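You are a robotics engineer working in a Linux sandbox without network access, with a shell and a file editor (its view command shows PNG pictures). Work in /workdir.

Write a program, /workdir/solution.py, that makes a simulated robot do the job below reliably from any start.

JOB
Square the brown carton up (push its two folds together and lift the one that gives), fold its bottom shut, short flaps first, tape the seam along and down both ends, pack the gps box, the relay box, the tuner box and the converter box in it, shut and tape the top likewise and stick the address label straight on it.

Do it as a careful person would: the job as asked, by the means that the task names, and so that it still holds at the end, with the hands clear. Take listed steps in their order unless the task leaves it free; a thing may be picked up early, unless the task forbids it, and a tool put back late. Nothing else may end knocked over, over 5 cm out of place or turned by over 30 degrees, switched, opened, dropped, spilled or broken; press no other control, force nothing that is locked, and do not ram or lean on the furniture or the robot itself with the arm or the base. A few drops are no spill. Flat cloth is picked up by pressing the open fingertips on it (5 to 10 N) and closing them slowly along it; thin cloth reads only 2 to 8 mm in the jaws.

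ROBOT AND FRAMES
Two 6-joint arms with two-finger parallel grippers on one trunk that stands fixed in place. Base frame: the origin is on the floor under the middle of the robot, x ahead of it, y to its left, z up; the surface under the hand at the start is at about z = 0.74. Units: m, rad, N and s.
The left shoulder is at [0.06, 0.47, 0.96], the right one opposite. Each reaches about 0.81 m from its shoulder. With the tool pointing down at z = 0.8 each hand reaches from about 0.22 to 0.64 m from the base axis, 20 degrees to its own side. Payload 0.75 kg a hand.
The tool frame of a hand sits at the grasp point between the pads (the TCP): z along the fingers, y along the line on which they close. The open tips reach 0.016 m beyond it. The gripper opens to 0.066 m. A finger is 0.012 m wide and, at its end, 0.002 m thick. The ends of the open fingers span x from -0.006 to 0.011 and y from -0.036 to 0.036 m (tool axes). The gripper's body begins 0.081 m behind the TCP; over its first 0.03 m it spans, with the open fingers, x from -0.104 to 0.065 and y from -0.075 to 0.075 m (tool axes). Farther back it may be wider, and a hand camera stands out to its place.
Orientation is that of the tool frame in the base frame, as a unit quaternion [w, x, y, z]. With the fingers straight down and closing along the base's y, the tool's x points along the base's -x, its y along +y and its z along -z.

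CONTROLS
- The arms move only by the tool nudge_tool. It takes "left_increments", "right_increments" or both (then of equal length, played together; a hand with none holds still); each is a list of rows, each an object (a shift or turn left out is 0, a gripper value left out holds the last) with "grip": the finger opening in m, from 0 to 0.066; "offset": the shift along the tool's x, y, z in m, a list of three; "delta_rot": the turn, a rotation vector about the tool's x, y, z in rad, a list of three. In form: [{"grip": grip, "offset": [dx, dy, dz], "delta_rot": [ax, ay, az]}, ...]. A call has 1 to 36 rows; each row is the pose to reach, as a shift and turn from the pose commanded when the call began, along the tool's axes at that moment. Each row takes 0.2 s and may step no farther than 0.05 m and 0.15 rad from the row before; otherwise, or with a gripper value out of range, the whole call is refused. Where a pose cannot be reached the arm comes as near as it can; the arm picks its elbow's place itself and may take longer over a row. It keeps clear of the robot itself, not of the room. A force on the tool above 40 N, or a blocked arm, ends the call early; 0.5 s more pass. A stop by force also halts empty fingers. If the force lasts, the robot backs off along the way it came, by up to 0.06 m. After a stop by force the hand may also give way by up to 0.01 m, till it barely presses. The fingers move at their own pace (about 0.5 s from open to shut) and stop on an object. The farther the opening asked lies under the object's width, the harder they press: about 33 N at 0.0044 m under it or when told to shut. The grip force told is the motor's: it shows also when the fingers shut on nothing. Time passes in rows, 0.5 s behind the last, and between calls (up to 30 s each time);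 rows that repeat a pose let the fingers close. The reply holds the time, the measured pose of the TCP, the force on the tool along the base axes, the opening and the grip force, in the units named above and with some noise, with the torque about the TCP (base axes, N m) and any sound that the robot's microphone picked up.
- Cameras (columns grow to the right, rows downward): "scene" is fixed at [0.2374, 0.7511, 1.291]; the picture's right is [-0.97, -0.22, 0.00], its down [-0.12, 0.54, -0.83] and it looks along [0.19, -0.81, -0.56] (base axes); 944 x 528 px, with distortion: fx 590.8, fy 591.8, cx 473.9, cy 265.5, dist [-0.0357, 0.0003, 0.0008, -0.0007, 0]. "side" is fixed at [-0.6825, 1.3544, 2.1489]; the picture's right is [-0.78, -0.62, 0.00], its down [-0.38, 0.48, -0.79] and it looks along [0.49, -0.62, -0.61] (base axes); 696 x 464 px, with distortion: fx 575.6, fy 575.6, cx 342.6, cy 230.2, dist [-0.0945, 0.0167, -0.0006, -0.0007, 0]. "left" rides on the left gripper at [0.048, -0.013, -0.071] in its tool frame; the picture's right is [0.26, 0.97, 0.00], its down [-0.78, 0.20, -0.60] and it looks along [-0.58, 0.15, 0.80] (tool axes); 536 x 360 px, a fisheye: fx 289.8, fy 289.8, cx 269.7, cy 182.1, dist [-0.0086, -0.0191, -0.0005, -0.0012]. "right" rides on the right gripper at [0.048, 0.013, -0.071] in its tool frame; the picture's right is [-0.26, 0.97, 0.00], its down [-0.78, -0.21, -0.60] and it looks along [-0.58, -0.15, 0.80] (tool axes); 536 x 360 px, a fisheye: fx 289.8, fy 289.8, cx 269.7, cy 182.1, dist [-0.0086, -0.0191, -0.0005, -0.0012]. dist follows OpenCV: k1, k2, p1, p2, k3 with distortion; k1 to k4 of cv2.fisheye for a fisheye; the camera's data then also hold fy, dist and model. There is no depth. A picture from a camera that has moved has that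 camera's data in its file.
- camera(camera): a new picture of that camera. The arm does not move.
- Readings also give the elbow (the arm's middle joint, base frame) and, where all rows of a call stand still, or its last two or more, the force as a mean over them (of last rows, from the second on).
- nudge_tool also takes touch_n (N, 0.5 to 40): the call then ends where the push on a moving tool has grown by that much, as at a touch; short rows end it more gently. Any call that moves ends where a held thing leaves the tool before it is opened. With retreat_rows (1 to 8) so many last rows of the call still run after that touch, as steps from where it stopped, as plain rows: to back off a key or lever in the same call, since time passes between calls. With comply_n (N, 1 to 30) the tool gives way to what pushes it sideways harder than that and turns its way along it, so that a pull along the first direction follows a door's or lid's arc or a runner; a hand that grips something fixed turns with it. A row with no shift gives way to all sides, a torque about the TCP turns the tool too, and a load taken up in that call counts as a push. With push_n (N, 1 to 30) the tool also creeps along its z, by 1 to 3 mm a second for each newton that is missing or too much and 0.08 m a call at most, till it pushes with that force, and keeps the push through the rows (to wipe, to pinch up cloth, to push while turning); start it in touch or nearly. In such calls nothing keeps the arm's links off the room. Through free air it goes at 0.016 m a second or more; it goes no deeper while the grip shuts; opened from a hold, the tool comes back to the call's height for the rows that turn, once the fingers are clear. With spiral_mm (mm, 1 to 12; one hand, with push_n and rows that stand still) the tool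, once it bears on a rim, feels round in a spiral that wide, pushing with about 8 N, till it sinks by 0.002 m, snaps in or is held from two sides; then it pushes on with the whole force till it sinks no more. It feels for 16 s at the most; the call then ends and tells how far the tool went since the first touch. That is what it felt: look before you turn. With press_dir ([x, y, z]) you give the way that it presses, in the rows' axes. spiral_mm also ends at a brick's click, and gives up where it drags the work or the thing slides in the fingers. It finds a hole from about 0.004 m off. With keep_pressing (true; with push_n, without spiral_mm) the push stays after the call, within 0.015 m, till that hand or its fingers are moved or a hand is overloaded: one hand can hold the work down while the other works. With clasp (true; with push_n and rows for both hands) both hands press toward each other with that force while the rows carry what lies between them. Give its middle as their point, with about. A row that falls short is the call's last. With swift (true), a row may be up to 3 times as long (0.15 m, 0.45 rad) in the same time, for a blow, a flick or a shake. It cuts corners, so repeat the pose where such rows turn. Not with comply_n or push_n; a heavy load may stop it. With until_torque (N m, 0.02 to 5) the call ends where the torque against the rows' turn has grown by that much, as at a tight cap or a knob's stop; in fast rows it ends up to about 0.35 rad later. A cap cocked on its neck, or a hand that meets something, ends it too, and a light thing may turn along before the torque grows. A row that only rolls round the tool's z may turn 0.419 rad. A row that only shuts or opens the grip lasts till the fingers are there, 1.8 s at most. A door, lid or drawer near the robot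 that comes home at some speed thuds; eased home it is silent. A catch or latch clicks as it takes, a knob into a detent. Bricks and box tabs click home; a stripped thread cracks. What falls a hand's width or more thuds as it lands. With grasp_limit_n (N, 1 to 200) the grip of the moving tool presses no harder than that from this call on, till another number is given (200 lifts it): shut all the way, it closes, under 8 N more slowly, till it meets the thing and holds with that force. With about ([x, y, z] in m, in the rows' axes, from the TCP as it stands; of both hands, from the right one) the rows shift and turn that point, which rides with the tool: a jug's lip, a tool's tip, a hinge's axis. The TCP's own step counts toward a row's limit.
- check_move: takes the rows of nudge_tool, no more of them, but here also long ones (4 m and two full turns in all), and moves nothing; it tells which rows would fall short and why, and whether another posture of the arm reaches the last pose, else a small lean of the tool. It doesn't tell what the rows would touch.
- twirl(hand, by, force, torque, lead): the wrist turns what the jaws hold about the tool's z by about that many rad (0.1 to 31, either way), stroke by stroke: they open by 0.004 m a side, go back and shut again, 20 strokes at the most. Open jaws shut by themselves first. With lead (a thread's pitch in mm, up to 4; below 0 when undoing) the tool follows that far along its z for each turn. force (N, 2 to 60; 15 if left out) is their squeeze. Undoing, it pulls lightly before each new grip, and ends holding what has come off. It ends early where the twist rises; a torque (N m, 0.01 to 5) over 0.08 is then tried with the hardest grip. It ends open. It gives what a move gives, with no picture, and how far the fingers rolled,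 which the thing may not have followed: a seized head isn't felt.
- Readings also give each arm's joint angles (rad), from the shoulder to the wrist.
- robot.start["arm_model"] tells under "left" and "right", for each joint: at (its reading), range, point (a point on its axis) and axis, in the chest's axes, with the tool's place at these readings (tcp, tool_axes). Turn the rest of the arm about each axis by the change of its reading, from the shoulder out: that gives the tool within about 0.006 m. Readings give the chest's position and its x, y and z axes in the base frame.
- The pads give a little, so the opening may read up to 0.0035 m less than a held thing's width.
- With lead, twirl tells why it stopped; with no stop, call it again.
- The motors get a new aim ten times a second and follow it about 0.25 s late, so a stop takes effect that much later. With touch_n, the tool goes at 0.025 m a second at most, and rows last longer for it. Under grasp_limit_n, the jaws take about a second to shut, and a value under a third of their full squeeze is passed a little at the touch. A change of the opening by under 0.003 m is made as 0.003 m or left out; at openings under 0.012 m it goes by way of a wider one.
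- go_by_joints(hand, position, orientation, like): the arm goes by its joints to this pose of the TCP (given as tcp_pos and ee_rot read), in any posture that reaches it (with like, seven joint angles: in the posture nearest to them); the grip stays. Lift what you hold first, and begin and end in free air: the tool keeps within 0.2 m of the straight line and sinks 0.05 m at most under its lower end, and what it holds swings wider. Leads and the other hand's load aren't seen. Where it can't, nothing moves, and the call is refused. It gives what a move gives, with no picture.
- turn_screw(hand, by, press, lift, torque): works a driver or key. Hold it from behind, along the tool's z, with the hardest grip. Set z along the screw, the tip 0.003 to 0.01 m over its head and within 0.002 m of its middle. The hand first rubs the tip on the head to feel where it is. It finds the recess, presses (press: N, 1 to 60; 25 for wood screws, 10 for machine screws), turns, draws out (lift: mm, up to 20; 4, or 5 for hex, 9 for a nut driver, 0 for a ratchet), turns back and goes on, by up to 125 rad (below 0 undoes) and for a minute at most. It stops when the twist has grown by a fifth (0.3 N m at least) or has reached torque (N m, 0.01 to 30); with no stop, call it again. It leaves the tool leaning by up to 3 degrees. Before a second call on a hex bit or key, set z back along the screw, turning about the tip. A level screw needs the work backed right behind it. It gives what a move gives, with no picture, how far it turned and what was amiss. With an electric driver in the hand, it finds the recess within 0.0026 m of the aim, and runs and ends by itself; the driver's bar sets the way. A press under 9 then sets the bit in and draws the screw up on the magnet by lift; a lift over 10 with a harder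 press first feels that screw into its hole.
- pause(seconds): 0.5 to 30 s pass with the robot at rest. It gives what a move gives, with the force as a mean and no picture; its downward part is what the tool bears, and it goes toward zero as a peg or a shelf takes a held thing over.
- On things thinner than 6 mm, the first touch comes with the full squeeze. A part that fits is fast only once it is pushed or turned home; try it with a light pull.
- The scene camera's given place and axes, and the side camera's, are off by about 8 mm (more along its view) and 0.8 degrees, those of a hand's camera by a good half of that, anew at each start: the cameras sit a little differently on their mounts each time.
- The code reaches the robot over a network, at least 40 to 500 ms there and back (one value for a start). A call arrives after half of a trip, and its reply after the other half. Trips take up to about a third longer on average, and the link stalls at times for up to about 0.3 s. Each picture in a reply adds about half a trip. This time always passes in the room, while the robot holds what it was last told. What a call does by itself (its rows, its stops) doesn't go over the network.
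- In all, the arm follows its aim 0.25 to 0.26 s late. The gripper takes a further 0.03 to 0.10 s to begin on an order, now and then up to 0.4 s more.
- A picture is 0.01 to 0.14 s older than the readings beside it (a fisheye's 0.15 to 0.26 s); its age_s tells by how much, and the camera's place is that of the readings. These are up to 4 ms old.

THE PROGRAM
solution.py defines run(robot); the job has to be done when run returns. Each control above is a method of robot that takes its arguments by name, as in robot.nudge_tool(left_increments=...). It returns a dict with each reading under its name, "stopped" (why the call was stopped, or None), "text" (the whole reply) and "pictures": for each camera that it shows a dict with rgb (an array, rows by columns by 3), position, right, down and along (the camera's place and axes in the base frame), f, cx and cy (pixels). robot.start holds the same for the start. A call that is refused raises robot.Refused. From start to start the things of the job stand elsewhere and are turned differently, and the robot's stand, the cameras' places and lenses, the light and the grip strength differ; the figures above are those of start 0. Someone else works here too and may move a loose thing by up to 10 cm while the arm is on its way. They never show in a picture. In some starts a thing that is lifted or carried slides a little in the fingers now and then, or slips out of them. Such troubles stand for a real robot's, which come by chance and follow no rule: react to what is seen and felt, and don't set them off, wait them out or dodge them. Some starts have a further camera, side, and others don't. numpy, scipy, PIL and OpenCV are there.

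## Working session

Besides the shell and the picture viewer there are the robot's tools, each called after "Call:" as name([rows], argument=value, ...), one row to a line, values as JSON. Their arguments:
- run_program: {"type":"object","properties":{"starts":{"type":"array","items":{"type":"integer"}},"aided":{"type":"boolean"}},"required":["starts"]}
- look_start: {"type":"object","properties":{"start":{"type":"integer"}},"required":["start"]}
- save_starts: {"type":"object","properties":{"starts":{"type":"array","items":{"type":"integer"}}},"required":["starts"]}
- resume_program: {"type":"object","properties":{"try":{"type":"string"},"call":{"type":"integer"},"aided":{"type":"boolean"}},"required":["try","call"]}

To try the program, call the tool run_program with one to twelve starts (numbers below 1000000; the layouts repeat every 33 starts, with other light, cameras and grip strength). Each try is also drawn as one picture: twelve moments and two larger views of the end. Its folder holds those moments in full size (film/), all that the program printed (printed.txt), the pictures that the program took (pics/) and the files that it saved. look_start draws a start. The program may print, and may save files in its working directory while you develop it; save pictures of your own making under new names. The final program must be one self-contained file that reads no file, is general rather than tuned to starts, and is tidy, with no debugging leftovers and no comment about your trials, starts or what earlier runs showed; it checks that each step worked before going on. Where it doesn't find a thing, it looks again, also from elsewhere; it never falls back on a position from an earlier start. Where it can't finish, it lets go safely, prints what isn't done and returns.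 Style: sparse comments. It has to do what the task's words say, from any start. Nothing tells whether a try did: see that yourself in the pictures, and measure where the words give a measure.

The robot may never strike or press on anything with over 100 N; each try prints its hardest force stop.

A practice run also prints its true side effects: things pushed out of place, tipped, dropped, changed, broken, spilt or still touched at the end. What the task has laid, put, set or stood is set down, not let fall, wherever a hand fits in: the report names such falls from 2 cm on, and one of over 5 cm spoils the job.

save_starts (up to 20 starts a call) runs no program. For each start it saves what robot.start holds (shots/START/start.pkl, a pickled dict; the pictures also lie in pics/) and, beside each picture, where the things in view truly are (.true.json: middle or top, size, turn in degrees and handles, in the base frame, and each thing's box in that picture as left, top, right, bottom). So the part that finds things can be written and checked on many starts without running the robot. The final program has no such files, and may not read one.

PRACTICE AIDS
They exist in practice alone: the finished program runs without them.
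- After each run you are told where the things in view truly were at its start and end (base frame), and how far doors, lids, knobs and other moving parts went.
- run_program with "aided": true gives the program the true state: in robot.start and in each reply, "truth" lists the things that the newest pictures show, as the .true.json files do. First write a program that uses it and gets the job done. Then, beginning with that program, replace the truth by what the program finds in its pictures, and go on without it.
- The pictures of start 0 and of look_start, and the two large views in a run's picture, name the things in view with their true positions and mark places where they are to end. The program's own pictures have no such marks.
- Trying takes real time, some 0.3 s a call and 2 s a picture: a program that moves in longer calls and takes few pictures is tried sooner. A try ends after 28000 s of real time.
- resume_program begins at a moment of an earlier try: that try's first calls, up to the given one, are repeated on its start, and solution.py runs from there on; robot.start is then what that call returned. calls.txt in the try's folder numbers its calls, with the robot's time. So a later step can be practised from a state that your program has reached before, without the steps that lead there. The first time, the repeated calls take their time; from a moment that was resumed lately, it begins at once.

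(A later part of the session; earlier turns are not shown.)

```bash
cd /workdir && cat job.py
```

```text
# ----------------------------------------------------------------- looking

def vantage(hand, spot, back=0.17, turn=0):
    """The tool's pose that puts a spot in the middle of what its camera sees past the fingers."""
    way = (spot - SHOULDER[hand])[:2]
    back, azimuth = np.clip(back, norm(way) - 0.5, norm(way) - 0.22), heading(way) + turn * SIDE[hand]
    return tips_at(spot + Rz(azimuth) @ vec(-back, 0, 0.21), pointing(azimuth, 24 + heading((back + 0.07, 0.28))))


def rise(b, spot, *hands, back=0.17, turn=0):
    b.swing(flips=dict.fromkeys(hands, 1), **{h: Way(vantage(h, spot, back, turn), OPEN) for h in hands})


def seek(b, hopes, *hands, back=0.17, turn=35):
    """Looks from above, and then from elsewhere, until one of the hopes is seen."""
    spot = middle(*next(iter(hopes.items())))
    for farther, higher, aside in ((0, 0, 0), (0.04, 0.04, 15), (0.08, 0.02, -12)):
        rise(b, spot + UP * higher, *hands, back=back + farther, turn=aside)
        name, F = find(look(b, *hands), hopes, 0.13 + farther, turn + 500 * farther)
        if name:
            return name, F
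    raise Failed("the %s is not to be seen" % next(iter(hopes)))


def approach(b, name, near, hands, stance, turn=35):
    """Takes a stance over a thing and looks again from there, as it may have been moved meanwhile."""
    for _ in range(4):
        near = seek(b, {name: near}, *hands, turn=turn)[1]
        stance(near)
        seen = find(look(b, *hands), {name: near}, 0.012, 5)[1]
        if seen is not None:
            return seen
        b.move(**{h: shifted(b.arm[h].goal, UP * 0.06) for h in hands})
    raise Failed("the %s does not stay where it was seen" % name)


def inspect(b, hopes, hands=HANDS, back=0.17):
    """Finds the carton, and tells in which of the states it is."""
    state, b.carton = seek(b, hopes, *hands, back=back)
    show(b, 'seen ' + state)  #D
    return state


def advance(b, before, after, step, tries=3):
    """Repeats a step until the carton is seen in the state that it leads to."""
    for attempt in range(tries):
        expected = step(attempt)
        if inspect(b, {after: expected, before: b.carton}) == after:
            return
    raise Failed("no %s came of the %s" % (after, before))


def clearance(discs, F, low, high):
    local = apply(inv(F), discs * vec(1, 1, 0))[:, :2]
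    return (norm(local - np.clip(local, low, high), axis=1) - discs[:, 2]).min()


def together(ways):
    return {h: [way[h] for way in ways] for h in HANDS}


# ---------------------------------------------------------------- squaring

CORNER = vec(0.0105, 0, TIP)


def corner_at(F, p, R, side=0.0, grip=0, push=NO_PUSH):
    """Puts the camera-side corner of the finger ends at p; all in the frame F."""
    return Way(F @ pose(vec(*p) - R @ (CORNER + vec(0, side, 0)), R), grip, F[:3, :3] @ push)


def room_for_flat(discs):
    """Where the flat carton lies well in reach with room for a finger at each fold."""
    def merit(place):
        x, y, yaw = place
        F = pose((x, y, TABLE), Rz(yaw))
        room = min(clearance(discs, F, (-0.126, -0.26), (0.126, 0.11)), clearance(discs, F, (-0.02, -0.3), (0.02, 0.13)))
        return min(room, 0.012) - 0.15 * abs(x - 0.445) - 0.05 * abs(y - 0.03) - 0.0004 * abs(yaw)
    x, y, yaw = max(product(np.arange(0.425, 0.49, 0.01), np.arange(-0.06, 0.1, 0.005), range(-12, 20, 4)), key=merit)
    return pose((x, y, TABLE), Rz(yaw))


def hover(b, ways):
    """Brings the hands over the flat carton, and follows it if it is then not seen there."""
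    for _ in range(4):
        b.swing(flips=dict.fromkeys(HANDS, 1), **{h: way._replace(grip=OPEN) for h, way in ways(b.carton).items()})
        seen = find(look(b, *HANDS), {"flat carton": b.carton}, 0.012, 4)[1]
        if seen is not None:
            b.carton = seen
            return seen
        inspect(b, {"flat carton": b.carton})
    raise Failed("the flat carton does not stay where it was seen")


def drag(b, goal):
    def fingers(F, z, press=0):
        return {h: Way(F @ tips_at(vec(0, y, z), pointing(90 * SIDE[h], 81, 180)), 0, -UP * press)
                for h, y in (("left", 0.08), ("right", -0.2))}
    for _ in range(3):
        far, turn = gap(b.carton, goal)
        if far < 0.012 and turn < 0.06:
            return
        C = hover(b, lambda F: fingers(F, 0.13))
        beyond = shifted(goal, 0.008 * unit(goal[:3, 3] - C[:3, 3]))
        b.move(**fingers(C, 0.03))
        b.move(speed=0.05, **together([fingers(C, 0.01), fingers(C, 0.008, 7)]))
        b.move(speed=0.07, **together([fingers(beyond, 0.008, 7), fingers(goal, 0.008, 7), fingers(goal, 0.012)]))
        show(b, 'dragged')  #D
        b.move(**fingers(goal, 0.06))
        inspect(b, {"flat carton": goal})


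def square(b, attempt):
    """The left hand stops one fold while the right pushes the other and leads it up and over."""
    drag(b, room_for_flat(b.discs))
    left, right, foot = b.left, b.right, 0.012

    def stop(F, y, z, pitch=78.5, push=NO_PUSH):
        return corner_at(F, (0, y, z), pointing(-90, pitch, 180), push=push)

    # The hand leans so that, with one finger on the table, the other meets the fold just under its upper layer.
    def lead(F, y, z, pitch=78, push=NO_PUSH):
        return corner_at(F, (0.005, y, z), Ry((-9.5, -11, -8)[attempt % 3]) @ pointing(90, pitch, 170), foot, 0.02, push)

    def corner(arm):
        return apply(inv(C) @ arm.at, CORNER + vec(0, foot * (arm is right), 0))

    def arc(a, force, slid=0.0, pitch=78, slant=1.0, up=0.0):
        return lead(C, y + 0.15 * (1 - cos(a)) - slid, z + 0.15 * sin(a) - 0.005 + 0.003 * min(a / 45, 1) + up, pitch,
                    vec(0, cos(a * slant), -sin(a * slant)) * force)

    def back(a, force, slid, pitch, up=0.0):
        return stop(C, 0.116 - slid - up * cos(a), 0.007 + up * sin(a), pitch, vec(0, -force, 0))

    def roof(a, force=0, up=0.0):
        return corner_at(C, (0, -0.15 * cos(a) - slid, low + 0.012 + 0.15 * sin(a) + up), pointing(-70, 60, 180), push=-UP * force)

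    def span():
        return norm(corner(right) - corner(left))

    C = hover(b, lambda F: dict(left=stop(F, 0.116, 0.13), right=lead(F, -0.268, 0.13)))
    b.move(left=stop(C, 0.116, 0.02), right=lead(C, -0.268, 0.025))
    b.move(speed=0.04, left=stop(C, 0.116, 0, push=-UP * 6), right=lead(C, -0.268, 0.006, push=-UP * 4))
    for h, force in zip(HANDS, (6, 4)):
        b.bear(h, -UP * force, 0.008)
    low, z = corner(left)[2], corner(right)[2]
    b.move(speed=0.03, right=[lead(C, -0.268, z + 0.002), lead(C, -0.25, z + 0.002, push=vec(0, 3, 0))]); show(b, 'close up low %.1f touch %.1f up %.1f' % (low * 1000, z * 1000, (corner(right)[2] - z) * 1000))
    b.move(speed=0.03, right=lead(C, corner(right)[1], z, push=vec(0, 4, -4)))
    (_, y, z), flat = corner(right), span(); show(b, 'down %.1f y %.0f span %.0f' % (z * 1000, y * 1000, flat * 1000))
    b.move(speed=0.025, right=[lead(C, y, z, push=vec(0, 8, -1)), arc(12, 8, slant=0)]); show(b, 'lift %.1f' % ((flat - span()) * 1000))
    for a in (12, 28) if flat - span() < 0.018 else ():
        if a == 12:
            flat = span()
        b.move(speed=0.04, hold=2, right=arc(a, 20, slant=0.5), left=stop(C, 0.116, low, push=vec(0, -8.4, -5)))
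        show(b, 'push %.1f' % ((flat - span()) * 1000))  #D
    if not 0.006 < flat - span() < 0.018 and not DRY:
        b.move(speed=0.05, right=lead(C, y - 0.004, z + 0.008), left=stop(C, 0.118, 0.006))
        b.move(right=lead(C, y - 0.004, 0.12), left=stop(C, 0.118, 0.12))
        return C @ pose((0.1255, 0, 0))
    slid = np.clip(C[1, 3] + 0.045, 0, 0.12)
    b.move(speed=0.06, right=[arc(30, 7), arc(40, 7, slid / 3), arc(50, 7, slid / 1.5), arc(60, 8, slid, 77), arc(72, 12, slid, 75), arc(84, 17, slid, 75)],
           left=[back(30, 6, 0, 75), back(40, 7, slid / 3, 73), back(50, 7, slid / 1.5, 73), back(60, 7, slid, 70), back(72, 6, slid, 64, 0.005),
                 back(84, 4, slid, 57, 0.02)]); show(b, 'arc84')

    # The creases spring back, so the left hand presses the walls on well past upright.
    b.move(speed=0.1, left=stop(C, 0.15 - slid, 0.05, 57), right=arc(96, 17, slid, 75)); show(b, 'arc96')
    b.move(left=[stop(C, 0.175 - slid, 0.19, 57), roof(96, up=0.025)])
    b.move(speed=0.06, left=[roof(96), roof(96, 15)]); show(b, 'roof')
    b.move(speed=0.06, left=[roof(104, 15), roof(112, 15)], right=[arc(104, 14, slid, 75), arc(112, 8, slid, 75)]); show(b, 'arc108')
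    b.move(right=[arc(110, 0, slid, 75), arc(100, 0, slid + 0.06, 75, up=0.08)])
    b.move(speed=0.08, hold=15, left=[roof(124, 10), roof(135, 6)]); show(b, 'arc135')
    b.move(speed=0.08, left=[roof(135), roof(120, up=0.005), roof(100, up=0.03)])
    b.move(left=roof(110, up=0.08))
    return C @ pose((0.1255, -slid, 0))


# ----------------------------------------------------------------- turning

def pinch(K, pitch, grip=None, back=0.0, press=0):
    """Both hands at the short flaps."""
    R = pointing(0, pitch)
    return {h: Way(K @ pose(vec(0, -SIDE[h] * 0.11, 0) - back * R[:, 2], R), grip, -UP * press) for h in HANDS}


def stand_up(b, goal, length):
    """Takes the lying carton by its near short flaps and turns it up over its far edge."""
    start, end = b.carton, goal @ pose((-0.078, 0, 0))

    def flaps(F, tilt):
        return F @ pose(Ry(tilt) @ vec(-length, 0, 0.078))

    def carried(t):
        F = shifted(blend(start, end, np.clip(1.25 * t - 0.25, 0, 1)), UP * 0.025 * min(1, 4 * t))
        return pinch(flaps(F, (105 - low) * t), low + (105 - low) * t)

    # The flatter the hands begin, the farther they can turn it; near the robot its platform is in their way.
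    lying = flaps(start, 0)
    low = np.interp(lying[0, 3] - 0.11 * abs(lying[1, 0]), (0.28, 0.32), (46, 31))
    b.swing(**pinch(shifted(lying, UP * 0.1), 48, 0.05, 0.07))
    b.move(**pinch(lying, 48, back=0.05))
    b.settle(*HANDS)
    b.move(speed=0.08, **together([pinch(lying, 48, back=0.01), pinch(lying, low)]))
    b.move(hold=5, squeeze=20, **pinch(lying, low, 0)); show(b, 'pinched %.1f %.1f low %d' % (b.left.width * 1000, b.right.width * 1000, low))
    b.move(speed=0.1, **together([carried(t) for t in np.arange(1, 9) / 8])); show(b, 'carried')
    b.move(speed=0.04, **pinch(flaps(end, 105 - low), 105, press=4)); show(b, 'foot')
    b.move(speed=0.06, squeeze=8, **together([pinch(flaps(end, tilt), pitch, press=4) for tilt, pitch in
                                               zip(np.linspace(105 - low, 90, 4), (105, 104, 100, 94))])); show(b, 'rolled')
    b.move(**pinch(flaps(end, 90), 92))
    b.move(hold=3, squeeze=200, **pinch(flaps(end, 90), 88, 0.04))
    b.move(**pinch(flaps(end, 90), 70, back=0.06))
    return goal


def swivel(b, yaw):
    """Turns the standing carton on the spot, between open fingers at its short walls."""
    start = b.carton
    goal = pose(start[:3, 3], Rz(yaw))

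    def cage(F, half, z=0.14, squeeze=0):
        return {h: corner_at(F, (0, -s * half, z), pointing(90 * s, 45), grip=OPEN, push=vec(0, s * squeeze, 0))
                for h, s in SIDE.items()}
    b.swing(**cage(start, 0.14, 0.22))
    b.move(**cage(start, 0.13))
    b.move(speed=0.06, **together([cage(blend(start, goal, t), 0.11, squeeze=3) for t in (0, 0, 0.33, 0.67, 1)] + [cage(goal, 0.14)]))
    b.move(**cage(goal, 0.15, 0.22))
    return goal


def lay_down(b):
    """Clasps the standing carton between the finger ends, about which it swings on to its side."""
    if heading(b.carton[:3, 0]) > 25:
        inspect(b, {"taped bottom": swivel(b, 12)})
    start, end = b.carton @ pose((0.078, 0, 0)), pose((0.325, -0.04, TABLE), Rz(5))

    def clasp(F, tilt, lift=0.0, half=0.112, squeeze=0.0, press=0.0):
        K, ways = F @ pose(Ry(tilt) @ vec(-0.125, 0, 0.1315) + UP * lift), {}
        for h, s in SIDE.items():
            R = Ry(min(tilt, 60) - 15) @ pointing(90 * s, 8)
            ways[h] = Way(K @ pose(vec(0, -s * half, 0) - R @ vec(-0.0055, 0, TIP), R), 0, s * squeeze * K[:3, 1] - UP * press)
        return ways

    b.swing(flips={"left": -1, "right": 1}, **clasp(start, 0, 0.12, 0.15))
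    b.move(**clasp(start, 0, 0, 0.135))
    b.settle(*HANDS)
    b.move(speed=0.05, **together([clasp(start, 0), clasp(start, 0, squeeze=8)])); show(b, 'clasped')
    b.move(speed=0.1, **together([clasp(blend(start, end, t), 62 * t, 0.02, squeeze=8) for t in np.linspace(0, 1, 6)])); show(b, 'turned')
    b.move(speed=0.06, **together([clasp(end, a, squeeze=6, press=1.5) for a in (62, 72, 81, 90)]))
    b.move(speed=0.05, **together([clasp(end, 90), clasp(end, 90, half=0.14)]))
    b.move(**clasp(end, 90, 0.13, 0.16))
    return end @ pose((0.18, 0, 0))


def carry(b, goal, rim):
    def flaps(F, up=0.0, grip=None, back=0.0):
        K = F @ pose((0.012, 0, rim + 0.0575 + up))
        return {h: pinch(K, 74 - 12 * s, grip, back)[h] for h, s in SIDE.items()}
    start = b.carton
    b.swing(**flaps(start, 0.01, 0.04, 0.05))
    b.settle(*HANDS)
    b.move(speed=0.08, **together([flaps(start, back=0.04), flaps(start)]))
    b.move(hold=5, squeeze=20, **flaps(start, grip=0)); show(b, 'pinched %.1f %.1f' % (b.left.width * 1000, b.right.width * 1000))
    b.move(speed=0.08, **together([flaps(blend(start, goal, t), 0.015) for t in np.linspace(0, 1, 4)]))
    b.move(speed=0.05, **flaps(goal))
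    b.move(hold=3, squeeze=200, **flaps(goal, grip=0.04))
    b.move(**flaps(goal, back=0.045))
    return goal


# ----------------------------------------------------------------- folding

SPAN = 0.052
HOLD = pose((0, 0.065, 0), Rz(-30))


def fold_shorts(b, rim):
    """Both at once, so that the carton stays put, and so far in that they spring back to level."""
    B = shifted(b.carton, UP * rim)

    def shorts(a, r, force=0.0, up=0.0):
        y, z = 0.11 - r * sin(a) + 0.002 * cos(a), -0.0035 + r * cos(a) + 0.002 * sin(a) + up
        pitch, skew = np.interp(a, (100, 150), (42, 70)), np.interp(a, (42, 90), (25, 0))
        return {h: corner_at(B, (0, -s * y, z), pointing(azimuth, pitch), push=vec(0, s * cos(a), -sin(a)) * force)
                for (h, s), azimuth in zip(SIDE.items(), (-90, 90 - skew))}

    # Until the flaps brace it, the carton buckles sideways under a slow push; so it begins briskly and high up.
    b.swing(**shorts(-35, 0.09, up=0.07))
    b.move(**shorts(-36, 0.072))
    b.settle(*HANDS)
    b.move(**together([shorts(a, np.interp(a, (16, 60, 90, 150), (0.06, 0.05, 0.05, 0.025)), np.interp(a, (-10, 16, 90, 155), (0, 2.9, 4, 9)))
                       for a in (-10, 16, 42, *range(60, 141, 15), 155)])); show(b, 'shorts in')
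    b.take(b.robot.pause(seconds=12))
    b.move(**together([shorts(120, 0.03), shorts(80, 0.047), shorts(20, 0.11), shorts(0, 0.14)]))
    return b.carton


def astride(B, z, force=0):
    """The left hand's open fingers, one on each long flap."""
    return corner_at(B @ HOLD, (0, 0, z), pointing(-90, 40), 0, SPAN, -UP * force)


def fold_longs(b, rim):
    """Each hand hooks one long flap down; the left then holds both."""
    B = shifted(b.carton, UP * rim)

    def longs(a, force=0.0, up=0.0, out=0.0):
        slope, lap = min(18, 90 - a), np.interp(a, (0, 70), (0.02, 0.035))
        x = 0.075 - 0.075 * sin(a) + 0.002 * cos(a) + lap * cos(slope)
        z = 0.075 * cos(a) + 0.002 * sin(a) - lap * sin(slope) + up
        return {h: corner_at(B @ pose(R=Rz(turn)), (x, -0.06 - out, z), pointing(60, 24), 0.002,
                             push=vec(-sin(slope), 0, -cos(slope)) * force) for h, turn in (("left", 180), ("right", 0))}

    b.swing(flips={"left": -1}, **longs(0, up=0.05, out=0.015))
    b.move(**longs(0, up=0.015))
    b.settle(*HANDS)
    for part in (((0, 2), (10, 5), (22, 7)), ((35, 7), (50, 6)), ((65, 6), (80, 9), (90, 12))):
        b.move(speed=0.08, **together([longs(a, force) for a, force in part]))
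    show(b, '90')  #D
    near = (-SPAN / 2 - 0.002, 0, 0.003)
    b.move(speed=0.08, left=[corner_at(B @ HOLD, near, pointing(-90, *turn), push=-UP * 11) for turn in ((35, 0), (38, 12))])
    b.move(speed=0.02, left=corner_at(B @ HOLD, near, pointing(-90, 38, 12), near[0], SPAN, -UP * 11))
    b.move(speed=0.05, left=[astride(B, 0.003, 12), astride(B, 0.003, 18)])
    b.move(right=[longs(90, up=0.02)["right"], longs(90, up=0.08, out=0.04)["right"]]); show(b, 'held %.1f' % (b.left.lag[2] * 1000))
    return b.carton


# ------------------------------------------------------------------ taping

def gun_turn(azimuth, dip, up=90):
    return Rz(azimuth) @ Ry(dip) @ Rx(up)


def rolled(home, t):
    """The gun is too heavy to be lifted lying, so it is drawn near and rolled up on its nose first."""
    R = gun_turn(heading(home[:3, 0]) - 25 * t * t, 55 * t ** 0.8, 8 + 82 * t)
    flat, place = abs(R[2, 2]), home[:2, 3]
    place = place + (np.clip(place, (0, -0.42), (0.63, 0)) - place) * min(t / 0.3, 1)
    return pose((*place, TABLE + 0.029 * flat + 0.0125 * np.sqrt(1 - flat ** 2)), R)


def hanging(home):
    return pose(rolled(home, 1)[:3, 3] + vec(-0.08, 0, 0.11), gun_turn(-50, 90))


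def over_gun(home, up=0.0):
    return pose((home @ GRASP)[:3, 3], (rolled(home, 0) @ GRASP)[:3, :3]) @ pose((0, 0, -up))


def fetch_gun(b):
    right = b.right

    def stance(F):
        b.swing(flips={"right": -1}, right=over_gun(F, 0.18))
        b.move(right=Way(over_gun(F, 0.1), 0.055))
        b.settle("right")
    b.gun = approach(b, "tape gun", b.gun, ["right"], stance)
    b.move(speed=0.08, right=over_gun(b.gun))
    b.move(hold=5, squeeze=200, right=Way(right.goal, 0)); show(b, 'gripped %.1f %.1f' % (right.width * 1000, b.reply['right_gripper_force']))
    b.move(speed=0.1, right=[rolled(b.gun, t) @ GRASP for t in (0.05, 0.15, 0.3, 0.45, 0.6, 0.75, 0.9, 1)])
    right.trim, right.burden, right.working = np.zeros(6), (3.5, apply(inv(GRASP), (-0.115, 0.05, 0))), inv(GRASP)[:3, 3]
    b.move(right=hanging(b.gun) @ GRASP); show(b, 'gun up')
    b.held = GRASP


def return_gun(b):
    right = b.right
    b.move(right=[hanging(b.gun) @ b.held, shifted(rolled(b.gun, 1), UP * 0.03) @ b.held])
    b.move(speed=0.06, right=shifted(rolled(b.gun, 1), UP * 0.002) @ b.held)
    right.burden, right.working = None, vec(0, 0, TIP)
    b.move(speed=0.1, right=[rolled(b.gun, t) @ b.held for t in (0.9, 0.75, 0.6, 0.45, 0.3, 0.15, 0.05, 0)]); show(b, 'lying', ['right'])
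    b.move(speed=0.05, hold=3, right=Way(shifted(right.goal, -UP * 0.002), 0.055))
    b.move(right=[right.goal @ pose((0, 0, -0.06)), over_gun(b.gun, 0.18)])
    rise(b, middle("tape gun", b.gun), "right")


def heard(b, sound):
    return str(b.reply.get("heard", "")).count(sound)


def tape(b, rim):
    """Up the right end, along the seam and down the left end, where the blade cuts it."""
    B = shifted(b.carton, UP * rim)

    def roller(y, z, dip, along=0.0, up=0.0):
        return Way(B @ pose((0, y, z), gun_turn(-90, dip)) @ b.held, push=B[:3, :3] @ vec(0, along, up))

    def aside(x, y, z, force=0):
        return corner_at(B, (x, y, z), pointing(-135, 35), push=-UP * force)

    def say(t): show(b, t, ['right']); gun_show(b, b.held, B)  #D
    b.move(right=[roller(-0.17, 0.0, 110), roller(-0.14, -0.038, 130)]); say('at wall')
    b.held = find_held(*look(b, "right"))
    if b.held is None:
        b.held = GRASP
    b.move(speed=0.04, right=roller(-0.124, -0.038, 130, 6)); say('on wall')
    b.move(speed=0.04, right=roller(-0.124, -0.01, 130, 4.5, 3)); say('up wall')
    b.move(speed=0.05, right=[roller(-0.128, 0, 130, 0, 3), roller(-0.126, 0.03, 125, 0, 3), roller(-0.1, 0.028, 110, 2, 2),
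                              roller(-0.092, 0.0145, 100, 1, -7)]); say('on top')
    b.move(speed=0.05, right=[roller(0, 0.0145, 90, 1, -8), roller(0, 0.0145, 90, -1, -10)]); say('along')

    # The roller holds the flaps while the left hand makes way and steadies the carton from the side.
    b.move(speed=0.05, left=[astride(B, 0.004), astride(B, 0.025)])
    b.move(left=[shifted(astride(B, 0.03).pose, B[:3, 1] * 0.02), aside(0.056, 0.07, 0.025)])
    b.move(speed=0.06, left=aside(0.056, 0.06, 0.003, 18))
    b.move(speed=0.05, right=roller(0.095, 0.0145, 55, 0, -7)); say('end')
    b.move(speed=0.04, right=[roller(0.105, 0.0145, 48, 0, -5), roller(0.135, 0.02, 35), roller(0.137, -0.003, 17)])

    # On this end the gun gives way in the grip, so the roller's height is reckoned from how near the hand comes to the wall.
    z, force, rips, length = -0.003, 6.0, heard(b, "rip"), norm(b.held[:2, 3])
    for _ in range(9):
        dip = np.interp(z, (-0.034, -0.003), (24, 16))
        b.move(speed=0.02, right=roller(0.122, z, dip, -force, -1))
        rips += heard(b, "rip")
        _, out, up = apply(inv(B), b.right.at[:3, 3])
        depth = np.sqrt(length ** 2 - (out - 0.126) ** 2) - up; say('down %.0f %d' % (depth * 1000, rips))
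        if depth > 0.039:
            break
        if rips < 1 + int(depth > 0.021) and force < 9:
            force += 1.5
        else:
            z -= min(0.011, 0.042 - depth)
    b.move(speed=0.04, right=[roller(0.13, z, dip), roller(0.14, -0.03, 50)])
    b.move(speed=0.1, right=[roller(0.16, -0.02, 55), roller(0.16, 0.07, 55)]); say('cut')
    cut = heard(b, "snap")
    b.move(right=[roller(0.05, 0.08, 70), roller(-0.14, 0.07, 90)], left=[aside(0.056, 0.06, 0.003), aside(0.07, 0.11, 0.08)])
    if not cut and not heard(b, "snap"):
        print("NOT CUT")


def close(b, rim, gaping, end):
    tucked, shut, done = ("%s %s" % (state, end) for state in ("tucked", "shut", "taped"))
    inspect(b, {gaping: carry(b, BENCH, rim)})
    advance(b, gaping, tucked, lambda attempt: fold_shorts(b, rim))
    inspect(b, {shut: fold_longs(b, rim)}, ["right"])
    fetch_gun(b)
    tape(b, rim)
    return_gun(b)
    if inspect(b, {done: b.carton, tucked: b.carton}) != done:
        raise Failed("the tape does not hold")


# ----------------------------------------------------------------- packing

# How far ahead of its middle a box is held; its place along the carton, its tilt going in, and what it comes to lie on.
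PLACES = {"gps box": (0.016, -0.004, 0, 0.004), "relay box": (0.025, 0.056, 16, 0.008), "tuner box": (0.035, -0.058, -16, 0.008),
          "converter box": (0.016, -0.004, 0, 0.036)}


def pack(b, name):
    left, (_, width, height), (ahead, place, tilt, floor) = b.left, BOXES[name].size, PLACES[name]
    R = pointing(0, 64)
    hold = tips_at(vec(ahead, 0, height - 0.008), R)

    def grasp(F):
        return F @ pose(R=Rz(180 * (F[:3, 0] @ (F[:3, 3] - SHOULDER["left"]) < 0))) @ hold

    def stance(F):
        b.swing(left=grasp(F) @ pose((0, 0, -0.11)))
        b.settle("left")
    S = grasp(approach(b, name, b.boxes[name], ["left"], stance, 90))
    b.move(speed=0.1, left=[shifted(S, UP * 0.03), S])
    b.move(hold=5, left=Way(S, width - 0.006)); show(b, name + ' w %.1f' % (left.width * 1000), ['left'])
    b.move(left=[shifted(S, UP * 0.03), shifted(S, UP * 0.2)])

    def inside(z, back=0.0):
        return b.carton @ pose((0.045 - ahead - back, place, z), Rx(tilt)) @ pose((0, 0, -height / 2)) @ hold

    low = floor + height / 2 + (0.014 if tilt else 0.002)
    b.swing(left=inside(0.215, 0.02))
    b.settle("left")
    look(b, "left")  #D
    b.move(speed=0.1, left=[inside(0.13), inside(low + 0.025)])
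    b.move(speed=0.05, left=inside(low)); show(b, 'low w %.1f' % (left.width * 1000), ['left'])
    if norm(left.lag) > 0.004:
        b.move(left=left.at)
    b.move(hold=3, left=Way(left.goal, width + 0.008))
    b.move(speed=0.12, left=[inside(0.13), inside(0.22, 0.02)])
    inspect(b, {"open carton": b.carton})
    box_show(name)  #D


def room_for_packing(discs):
    places = [pose((0.375, y, TABLE), Rz(-5)) for y in np.arange(0.03, -0.06, -0.005)]
    return next((F for F in places if clearance(discs, F, (-0.08, -0.11), (0.08, 0.11)) > 0.02), places[-1])


# --------------------------------------------------------------- labelling

ASIDE = 0.034


def by_corner(L, pitch, up=0.0):
    """The right hand, from the side, at the label's free end."""
    R = Rx(pitch) @ pointing(-85, 0, -90)
    return L @ pose(vec(-0.047, 0.018, up) - R @ vec(0.0025, 0, TIP), R)


def take_label(b):
    def stance(L):
        b.swing(right=Way(shifted(by_corner(L, 30, 0.1), L[:3, 1] * 0.05), 0.03))
        b.move(right=shifted(by_corner(L, 30), L[:3, 1] * 0.04))
        b.settle("right")
    L = approach(b, "label", b.label, ["right"], stance)
    b.move(speed=0.05, right=by_corner(L, 30))
    b.move(hold=5, squeeze=200, right=Way(by_corner(L, 30), 0))
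    b.move(speed=0.06, right=[by_corner(L, 30, 0.04), by_corner(L, 30, 0.12)]); label_show('taken')
    look(b, "right")  #D


def thumb(B, hand, x, y, z, grip=0, force=0):
    s = SIDE[hand]
    return corner_at(B, (x, -s * y, z), pointing(90 * s, 36), 0, grip, -UP * force)


def stick_label(b):
    inspect(b, {"taped top": b.carton}, ["left"], 0.2)
    B = shifted(b.carton, UP * TOP)
    L = B @ pose((ASIDE, 0, 0.0035), Rz(90))
    b.swing(right=by_corner(L, 24, 0.11))
    b.settle("right"); label_show('above', B)
    look(b, *HANDS)  #D
    b.swing(left=thumb(B, "left", 0.04, 0.1, 0.1))
    b.move(speed=0.06, right=by_corner(L, 24, 0.035))
    b.move(speed=0.03, right=by_corner(L, 24, 0.004)); label_show('down', B)
    b.move(left=thumb(B, "left", 0.04, 0.02, 0.03))
    b.move(speed=0.05, left=thumb(B, "left", 0.04, 0.02, 0.004, force=8))
    b.move(hold=3, right=Way(shifted(b.right.goal, UP * 0.003), 0.008))
    b.move(speed=0.04, right=shifted(b.right.goal, -B[:3, 0] * 0.05)); label_show('out', B)
    b.move(right=shifted(b.right.goal, -B[:3, 0] * 0.03 - B[:3, 1] * 0.06 + UP * 0.08),
           left=[thumb(B, "left", 0.04, 0.02, 0.004), thumb(B, "left", 0.04, 0.03, 0.03)])


def smooth_label(b):
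    """Both hands stroke outward at once, so that the carton stays put."""
    B = shifted(b.carton, UP * TOP)

    def thumbs(*place):
        return {h: thumb(B, h, ASIDE, *place) for h in HANDS}
    b.swing(**thumbs(0.05, 0.08))
    for grip in (0.05, 0.016):
        b.move(**thumbs(0.017, 0.02, grip))
        b.move(speed=0.04, **together([thumbs(0.017, 0.004, grip, 6), thumbs(0.05, 0.004, grip, 6),
                                       thumbs(0.05, 0.004, grip), thumbs(0.05, 0.02, grip)])); label_show('wiped', B); show(b, 'wiped')
    b.move(**thumbs(0.06, 0.08))


# ----------------------------------------------------------------- the job

BENCH = pose((0.385, -0.065, TABLE), Rz(45))


def prepare(b):
    """Calibrates the arms and finds everything in the same pictures."""
    views = survey(b)
    print('inliers', calibrate([b.left, b.right], views))
    found = {}
    for name, place, reach, turn in (("flat carton", (0.43, 0), 0.18, 45), ("tape gun", (0.66, -0.4), 0.2, 50),
                                     ("label", (0.4, -0.5), 0.17, 45), ("tray", (0.47, 0.33), 0.18, 90),
                                     *((name, (0.47, 0.33), 0.22, 90) for name in BOXES)):
        hope = {name: pose((*place, LOOKS[name].z))}
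        found[name] = find(views, hope, reach, turn)[1]
        if found[name] is None:
            found[name] = seek(b, hope, "left" if place[1] > 0 else "right", turn=turn)[1]

    # The calibration leaves the height least certain, and the things on the table tell it.
    drop = UP * np.mean([F[2, 3] - LOOKS[name].z for name, F in found.items() if name != "tray"])
    print('drop', drop[2] * 1000)  #D
    for arm in b.arm.values():
        arm.shift = arm.shift - drop
    found = {name: shifted(F, -drop) for name, F in found.items()}
    b.carton, b.gun, b.label = found["flat carton"], found["tape gun"], found["label"]
    b.boxes = {name: found[name] for name in BOXES}
    edge = [(0.09 * x, 0.125 * y, 0) for x, y in product(np.linspace(-1, 1, 9), repeat=2)]
    gun = apply(b.gun, [(-0.102, 0.06, 0), (-0.19, 0.033, 0), (-0.24, 0.033, 0), (-0.28, 0.033, 0), (-0.02, 0.02, 0)])
    b.discs = np.vstack([apply(found["tray"], edge) * vec(1, 1, 0) + UP * 0.013,
                         np.column_stack([gun[:, :2], (0.052, 0.02, 0.02, 0.02, 0.03)])])
    show(b, 'prepared')  #D


def make_square(b):
    advance(b, "flat carton", "tube", lambda attempt: square(b, attempt), 6)


def make_bottom(b):
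    advance(b, "tube", "upturned carton", lambda attempt: stand_up(b, pose((0.39, -0.04, TABLE), Rz(18)), 0.239))
    close(b, BOTTOM, "upturned carton", "bottom")


def turn_over(b):
    advance(b, "taped bottom", "lying carton", lambda attempt: lay_down(b))
    advance(b, "lying carton", "open carton", lambda attempt: stand_up(b, room_for_packing(b.discs), 0.168))


def fill(b):
    for name in BOXES:
        rise(b, middle("open carton", b.carton), "right", back=0.32)
        pack(b, name)


def make_top(b):
    close(b, TOP, "open carton", "top")


def address(b):
    take_label(b)
    stick_label(b)
    smooth_label(b)
    inspect(b, {"taped top": b.carton})


STEPS = (prepare, make_square, make_bottom, turn_over, fill, make_top, address)
```

```bash
cd /workdir && cat core.py
```

```text
from collections import namedtuple
from functools import partial
from itertools import combinations, product

import cv2
import numpy as np
from numpy.linalg import norm
from scipy.optimize import least_squares
from scipy.spatial.transform import Rotation

HANDS = ("left", "right")
UP = np.array([0.0, 0.0, 1.0])


class Failed(Exception):
    pass


class Stopped(Failed):
    pass


# ---------------------------------------------------------------- geometry

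def vec(*a):
    return np.array(a, float)


def unit(v):
    return v / norm(v, axis=-1, keepdims=True)


def wrap(deg, period=360):
    return (deg + period / 2) % period - period / 2


def cos(deg):
    return np.cos(np.radians(deg))


def sin(deg):
    return np.sin(np.radians(deg))


def rot(v):
    return cv2.Rodrigues(np.asarray(v, float))[0]


def rotvec(R):
    return Rotation.from_matrix(R).as_rotvec()


def Rx(deg):
    c, s = cos(deg), sin(deg)
    return np.array([[1, 0, 0], [0, c, -s], [0, s, c]])


def Ry(deg):
    c, s = cos(deg), sin(deg)
    return np.array([[c, 0, s], [0, 1, 0], [-s, 0, c]])


def Rz(deg):
    c, s = cos(deg), sin(deg)
    return np.array([[c, -s, 0], [s, c, 0], [0, 0, 1]])


def pose(p=(0, 0, 0), R=np.eye(3)):
    T = np.eye(4)
    T[:3, :3], T[:3, 3] = R, p
    return T


def inv(T):
    return pose(-T[:3, :3].T @ T[:3, 3], T[:3, :3].T)


def apply(T, points):
    return np.asarray(points, float) @ T[:3, :3].T + T[:3, 3]


def shifted(T, d):
    return pose(T[:3, 3] + d, T[:3, :3])


def heading(v):
    return np.degrees(np.arctan2(v[1], v[0]))


def blend(A, B, t):
    Ra = A[:3, :3]
    return pose(A[:3, 3] * (1 - t) + B[:3, 3] * t, Ra @ rot(rotvec(Ra.T @ B[:3, :3]) * t))


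def gap(A, B):
    return norm(A[:3, 3] - B[:3, 3]), norm(rotvec(A[:3, :3].T @ B[:3, :3]))


def pointing(azimuth, pitch, roll=0):
    """Tool attitude; at roll 0 the jaws close level and the camera is underneath."""
    return Rz(azimuth) @ Ry(pitch + 90) @ Rz(roll)


def tips_at(p, R, side=0.0):
    """Tool pose that puts the finger ends, or a point `side` along the jaws from them, at p."""
    return pose(p - R @ vec(0, side, TIP), R)


# -------------------------------------------------------------- kinematics

SIDE = {"left": -1, "right": 1}
SHOULDER = {"left": vec(0.06, 0.47, 0.96), "right": vec(0.06, -0.47, 0.96)}
UPPER, FORE, HAND = np.hypot(0.3, 0.05955), 0.3, 0.1997
CRANK = np.arctan2(0.05955, 0.3)
LOW = vec(-3.05, -1.81, 0.04, -3.05, -1.83, -3.05)
HIGH = vec(3.05, 1.22, 3.10, 3.05, 2.19, 3.05)
TIP, OPEN = 0.016, 0.066
# How the soft joints come to rest beside their aim: a fixed part, and a part for each N m of the arm's weight.
SAG = np.array([[0, 3.2, 3.3, 0, -1, 0], [0, 1.38, 0.91, 10, 8, 0]]) / 1000
DRAG = np.array([[2, 2.7, 3.7, 1.8, 2.4, 2], [0, 0.93, 0.71, 1.4, 2.2, 6]]) / 1000
STIFF = vec(70, 240, 225, 80, 190, 10)
NO_PUSH = np.zeros(3)


def forward(hand, q):
    s, d = SIDE[hand], np.degrees(q)
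    waist = Rz(s * d[0])
    elbow = SHOULDER[hand] + UPPER * waist @ vec(np.sin(q[1] + CRANK), 0, np.cos(q[1] + CRANK))
    fore = waist @ Ry(d[1] + d[2] - 90)
    R = fore @ Rx(s * d[3]) @ Ry(d[4]) @ Rx(s * d[5]) @ Ry(90)
    return pose(elbow + FORE * fore[:, 0] + HAND * R[:, 2], R)


def inverse(hand, T, flip=1):
    s, R = SIDE[hand], T[:3, :3]
    w = T[:3, 3] - HAND * R[:, 2] - SHOULDER[hand]
    d = norm(w)
    if not 0.08 < d < UPPER + FORE - 0.002:
        return None
    yaw = np.arctan2(w[1], w[0])
    q1 = np.arccos(w[2] / d) - np.arccos((UPPER ** 2 + d * d - FORE ** 2) / (2 * UPPER * d)) - CRANK
    q2 = np.pi + CRANK - np.arccos((UPPER ** 2 + FORE ** 2 - d * d) / (2 * UPPER * FORE))
    M = (Rz(np.degrees(yaw)) @ Ry(np.degrees(q1 + q2) - 90)).T @ R @ Ry(-90)
    return vec(s * yaw, q1, q2, s * np.arctan2(flip * M[1, 0], -flip * M[2, 0]),
               flip * np.arccos(np.clip(M[0, 0], -1, 1)), s * np.arctan2(flip * M[0, 1], flip * M[0, 2]))


def jacobian(hand, q, point):
    """How a point that rides with the tool moves with each joint."""
    def tips(q):
        return apply(forward(hand, q), point)
    return np.column_stack([(tips(q + d) - tips(q - d)) / 2e-4 for d in 1e-4 * np.eye(6)])


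def own_weight(hand, q):
    upper, fore = 6.3 * np.sin(q[1] + CRANK), 2.9 * np.sin(q[1] + q[2])
    return vec(0, upper + fore, fore, 0, 0, 0) - 9.3 * jacobian(hand, q, (0, 0, -0.11))[2]


class Arm:
    """One arm. Poses are true ones: the readings corrected by `offsets` and `shift`."""

    def __init__(self, hand):
        self.hand = hand
        self.offsets, self.shift = np.zeros(6), np.zeros(3)
        self.trim, self.slip, self.push = np.zeros(6), np.zeros(6), NO_PUSH
        self.working, self.burden, self.grip = vec(0, 0, TIP), None, OPEN
        self.mount = self.read = self.aim = self.sent = self.width = self.force = None

    def true_pose(self, q):
        return shifted(forward(self.hand, q + self.offsets), self.shift)

    def postures(self, T, flip=0):
        found = [inverse(self.hand, shifted(T, -self.shift), f) for f in ((flip,) if flip else (1, -1))]
        found = [q - self.offsets for q in found if q is not None]
        return [q for q in found if np.all(q > LOW + 0.02) and np.all(q < HIGH - 0.02)]

    def need(self, T, near=(0, 0, 0, 0, 0, 0), flip=0):
        found = self.postures(T, flip)
        if not found:
            raise Failed("the %s hand cannot reach %s" % (self.hand, T[:3, 3].round(3)))
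        return min(found, key=lambda q: norm(q - near))

    def follow(self, T, last):
        """The next joints on a path. Where the wrist is nearly straight, the attitude yields a little."""
        q = self.need(T, last)
        if np.abs(q - last).max() < 0.2:
            return q

        def miss(x):
            D = inv(T) @ self.true_pose(x)
            return np.r_[D[:3, 3] + (D[:3, :3] - np.eye(3)) @ self.working, 0.03 * rotvec(D[:3, :3]), 0.002 * (x - last)]
        fit = least_squares(miss, np.clip(last, LOW + 0.02, HIGH - 0.02), bounds=(LOW, HIGH), max_nfev=8)
        if norm(fit.fun[:6]) > 0.005:
            raise Failed("the %s wrist would pass its limit" % self.hand)
        return fit.x

    @property
    def at(self):
        return self.true_pose(self.read)

    @property
    def goal(self):
        return self.true_pose(self.aim)

    @property
    def lag(self):
        return self.goal[:3, 3] - self.at[:3, 3]

    def command(self, q, push=NO_PUSH):
        """The pose to send so that the arm stands at q and bears on the work with `push`."""
        self.slip = np.clip(self.slip + (q - self.aim) / 0.004, -1, 1)
        self.aim, self.push = q, push
        torque = jacobian(self.hand, q, self.working).T @ push if push.any() else 0
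        if self.burden:
            weight, centre = self.burden
            torque = torque + jacobian(self.hand, q, centre)[2] * weight
        weight = own_weight(self.hand, q)
        drag = (DRAG[0] + DRAG[1] * np.abs(weight - torque)) * self.slip
        return forward(self.hand, q - SAG[0] - SAG[1] * weight + drag + self.trim + torque / STIFF)


Way = namedtuple("Way", "pose grip push", defaults=(None, NO_PUSH))


class Bot:
    def __init__(self, robot):
        self.robot = robot
        self.arm = {h: Arm(h) for h in HANDS}
        self.left, self.right = self.arm["left"], self.arm["right"]
        self.take(robot.start)
        for h in HANDS:
            self.sync(h)

    def take(self, reply):
        self.reply = reply
        for h, arm in self.arm.items():
            arm.read = np.delete(reply[h + "_joint angles"], 2)
            arm.width = reply[h + "_gripper_width"]
            arm.force = np.array(reply[h + "_ft_force"])

    def sync(self, hand):
        """Rows count from the commanded pose, so give the arm a known one where it stands."""
        self.jump(hand, self.arm[hand].read)

    def jump(self, hand, q):
        arm = self.arm[hand]
        arm.aim, arm.slip, arm.trim = arm.read, np.zeros(6), np.zeros(6)
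        arm.sent = arm.command(q)
        x, y, z, w = Rotation.from_matrix(arm.sent[:3, :3]).as_quat().tolist()
        self.take(self.robot.go_by_joints(hand=hand, position=arm.sent[:3, 3].tolist(), orientation=[w, x, y, z],
                                          like=np.insert(q, 2, 0).tolist()))

    def play(self, rows, **options):
        """rows: for each hand, equally many (joints, grip, push)."""
        for first in range(0, len(next(iter(rows.values()))), 36):
            call = {}
            for h, part in rows.items():
                arm, base = self.arm[h], inv(self.arm[h].sent)
                call[h + "_increments"] = out = []
                for q, grip, push in part[first:first + 36]:
                    arm.sent = arm.command(q, push)
                    step = base @ arm.sent
                    out.append({"offset": step[:3, 3].tolist(), "delta_rot": rotvec(step[:3, :3]).tolist()})
                    if grip is not None and grip != arm.grip:
                        out[-1]["grip"] = arm.grip = float(np.clip(grip, 0, OPEN))
            self.take(self.robot.nudge_tool(**call, **options))
            why = self.reply["stopped"] or next((k for k in self.reply if "out of reach" in k), None)
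            if why:
                for h in rows:
                    self.sync(h)
                raise Stopped(why)
        for h in rows:
            arm = self.arm[h]
            if abs(arm.aim[3] - arm.read[3]) > 1:
                arm.aim = arm.need(arm.goal, arm.read)

    def swing(self, flips={}, **paths):
        """Through free air, joint by joint; flips may tell for a hand which way its wrist is to bend."""
        for speed in (0.17, 0.1, 0.06):
            try:
                return self.move(speed, True, flips, **paths)
            except Stopped:
                if speed < 0.1:
                    raise

    def move(self, speed=0.17, by_joints=False, flips={}, hold=1, squeeze=None, **paths):
        """Each hand gets a pose, a Way or a list of them; the hands pass their waypoints together."""
        paths = {h: [w if isinstance(w, Way) else Way(w) for w in (p if isinstance(p, list) else [p])]
                 for h, p in paths.items()}
        rows = {h: [(self.arm[h].aim, self.arm[h].grip, self.arm[h].push)] for h in paths}
        for k in range(max(map(len, paths.values()))):
            ends = {h: p[min(k, len(p) - 1)] for h, p in paths.items()}
            far, turn = np.max([gap(self.arm[h].true_pose(rows[h][-1][0]), w.pose) for h, w in ends.items()], axis=0)
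            steps = 12 if by_joints else 1 + int(max(far / 0.02, turn / 0.06))
            legs = {h: self.leg(self.arm[h], rows[h][-1][0], w.pose, steps, by_joints, flips.get(h, 0))
                    for h, w in ends.items()}
            clock = np.cumsum([0, *np.max([self.pace(self.arm[h], legs[h], speed) for h in paths], axis=0)])
            n = max(1, int(clock[-1] + 0.95)) + max(int(norm(w.push - rows[h][-1][2]) / 3) for h, w in ends.items())
            for h, w in ends.items():
                _, grip, push = rows[h][-1]
                wider = 0 if w.grip is None else w.grip - grip
                for t in np.arange(1, n + 1) / n:
                    q = vec(*(np.interp(t * clock[-1], clock, joint) for joint in legs[h].T))
                    rows[h].append((q, grip + wider * t, push + (w.push - push) * t))
        self.play({h: r[1:] + r[-1:] * hold for h, r in rows.items()}, **({"grasp_limit_n": squeeze} if squeeze else {}))

    @staticmethod
    def leg(arm, q, T, steps, by_joints, flip):
        if by_joints:
            qs = np.linspace(q, arm.need(T, q / 3, flip), steps + 1)
            tips = np.array([forward(arm.hand, q)[:3, 3] for q in qs]) - SHOULDER[arm.hand]
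            dip = np.linspace(tips[0, 2], tips[-1, 2], steps + 1) - tips[:, 2]
            qs[:, 1] -= np.maximum(dip, 0) / norm(tips[:, :2], axis=1)
            return qs
        qs, start = [q], arm.true_pose(q)
        for k in range(steps):
            qs.append(arm.follow(blend(start, T, (k + 1) / steps), qs[-1]))
        return np.array(qs)

    @staticmethod
    def pace(arm, qs, speed):
        """Rows for each step of a leg. Far out the arm droops, and must go slowly so as not to count as blocked."""
        Ts = np.array([forward(arm.hand, q) for q in qs])
        far, turn = np.transpose([gap(a, b) for a, b in zip(Ts, Ts[1:])])
        rise = np.diff(Ts[:, 2, 3]) / (far + 1e-9)
        droop = vec(*(own_weight(arm.hand, q)[1] for q in qs[1:])) ** 2 * (0.00023 if arm.burden else 0.00016)
        speed = np.clip((0.053 - droop * (0.6 + 0.4 * rise)) / 0.25, 0.02, speed)
        return np.max([far / (0.2 * speed), turn / 0.11, np.abs(np.diff(qs, axis=0)).max(1) / 0.2], axis=0) + 1e-6

    def settle(self, *hands, tol=0.001):
        """In free air, trim away what is left between aim and reading."""
        for _ in range(2):
            arms = [self.arm[h] for h in hands if norm(self.arm[h].lag) > tol]
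            for arm in arms:
                arm.trim = np.clip(arm.trim + 0.8 * (arm.aim - arm.read), -0.03, 0.03)
            if arms:
                self.play({arm.hand: [(arm.aim, None, NO_PUSH)] * 2 for arm in arms})

    def bear(self, hand, push, reach=0.02):
        """Press on what the hand touches, following it by up to `reach` where it gives way."""
        arm, way, gone = self.arm[hand], unit(push), 0.0
        for _ in range(4):
            step = min(-arm.lag @ way, reach - gone)
            if abs(step) < 0.001 and np.allclose(arm.push, push):
                break
            gone += step
            self.move(speed=0.05, **{hand: Way(shifted(arm.goal, way * step), push=push)})
```

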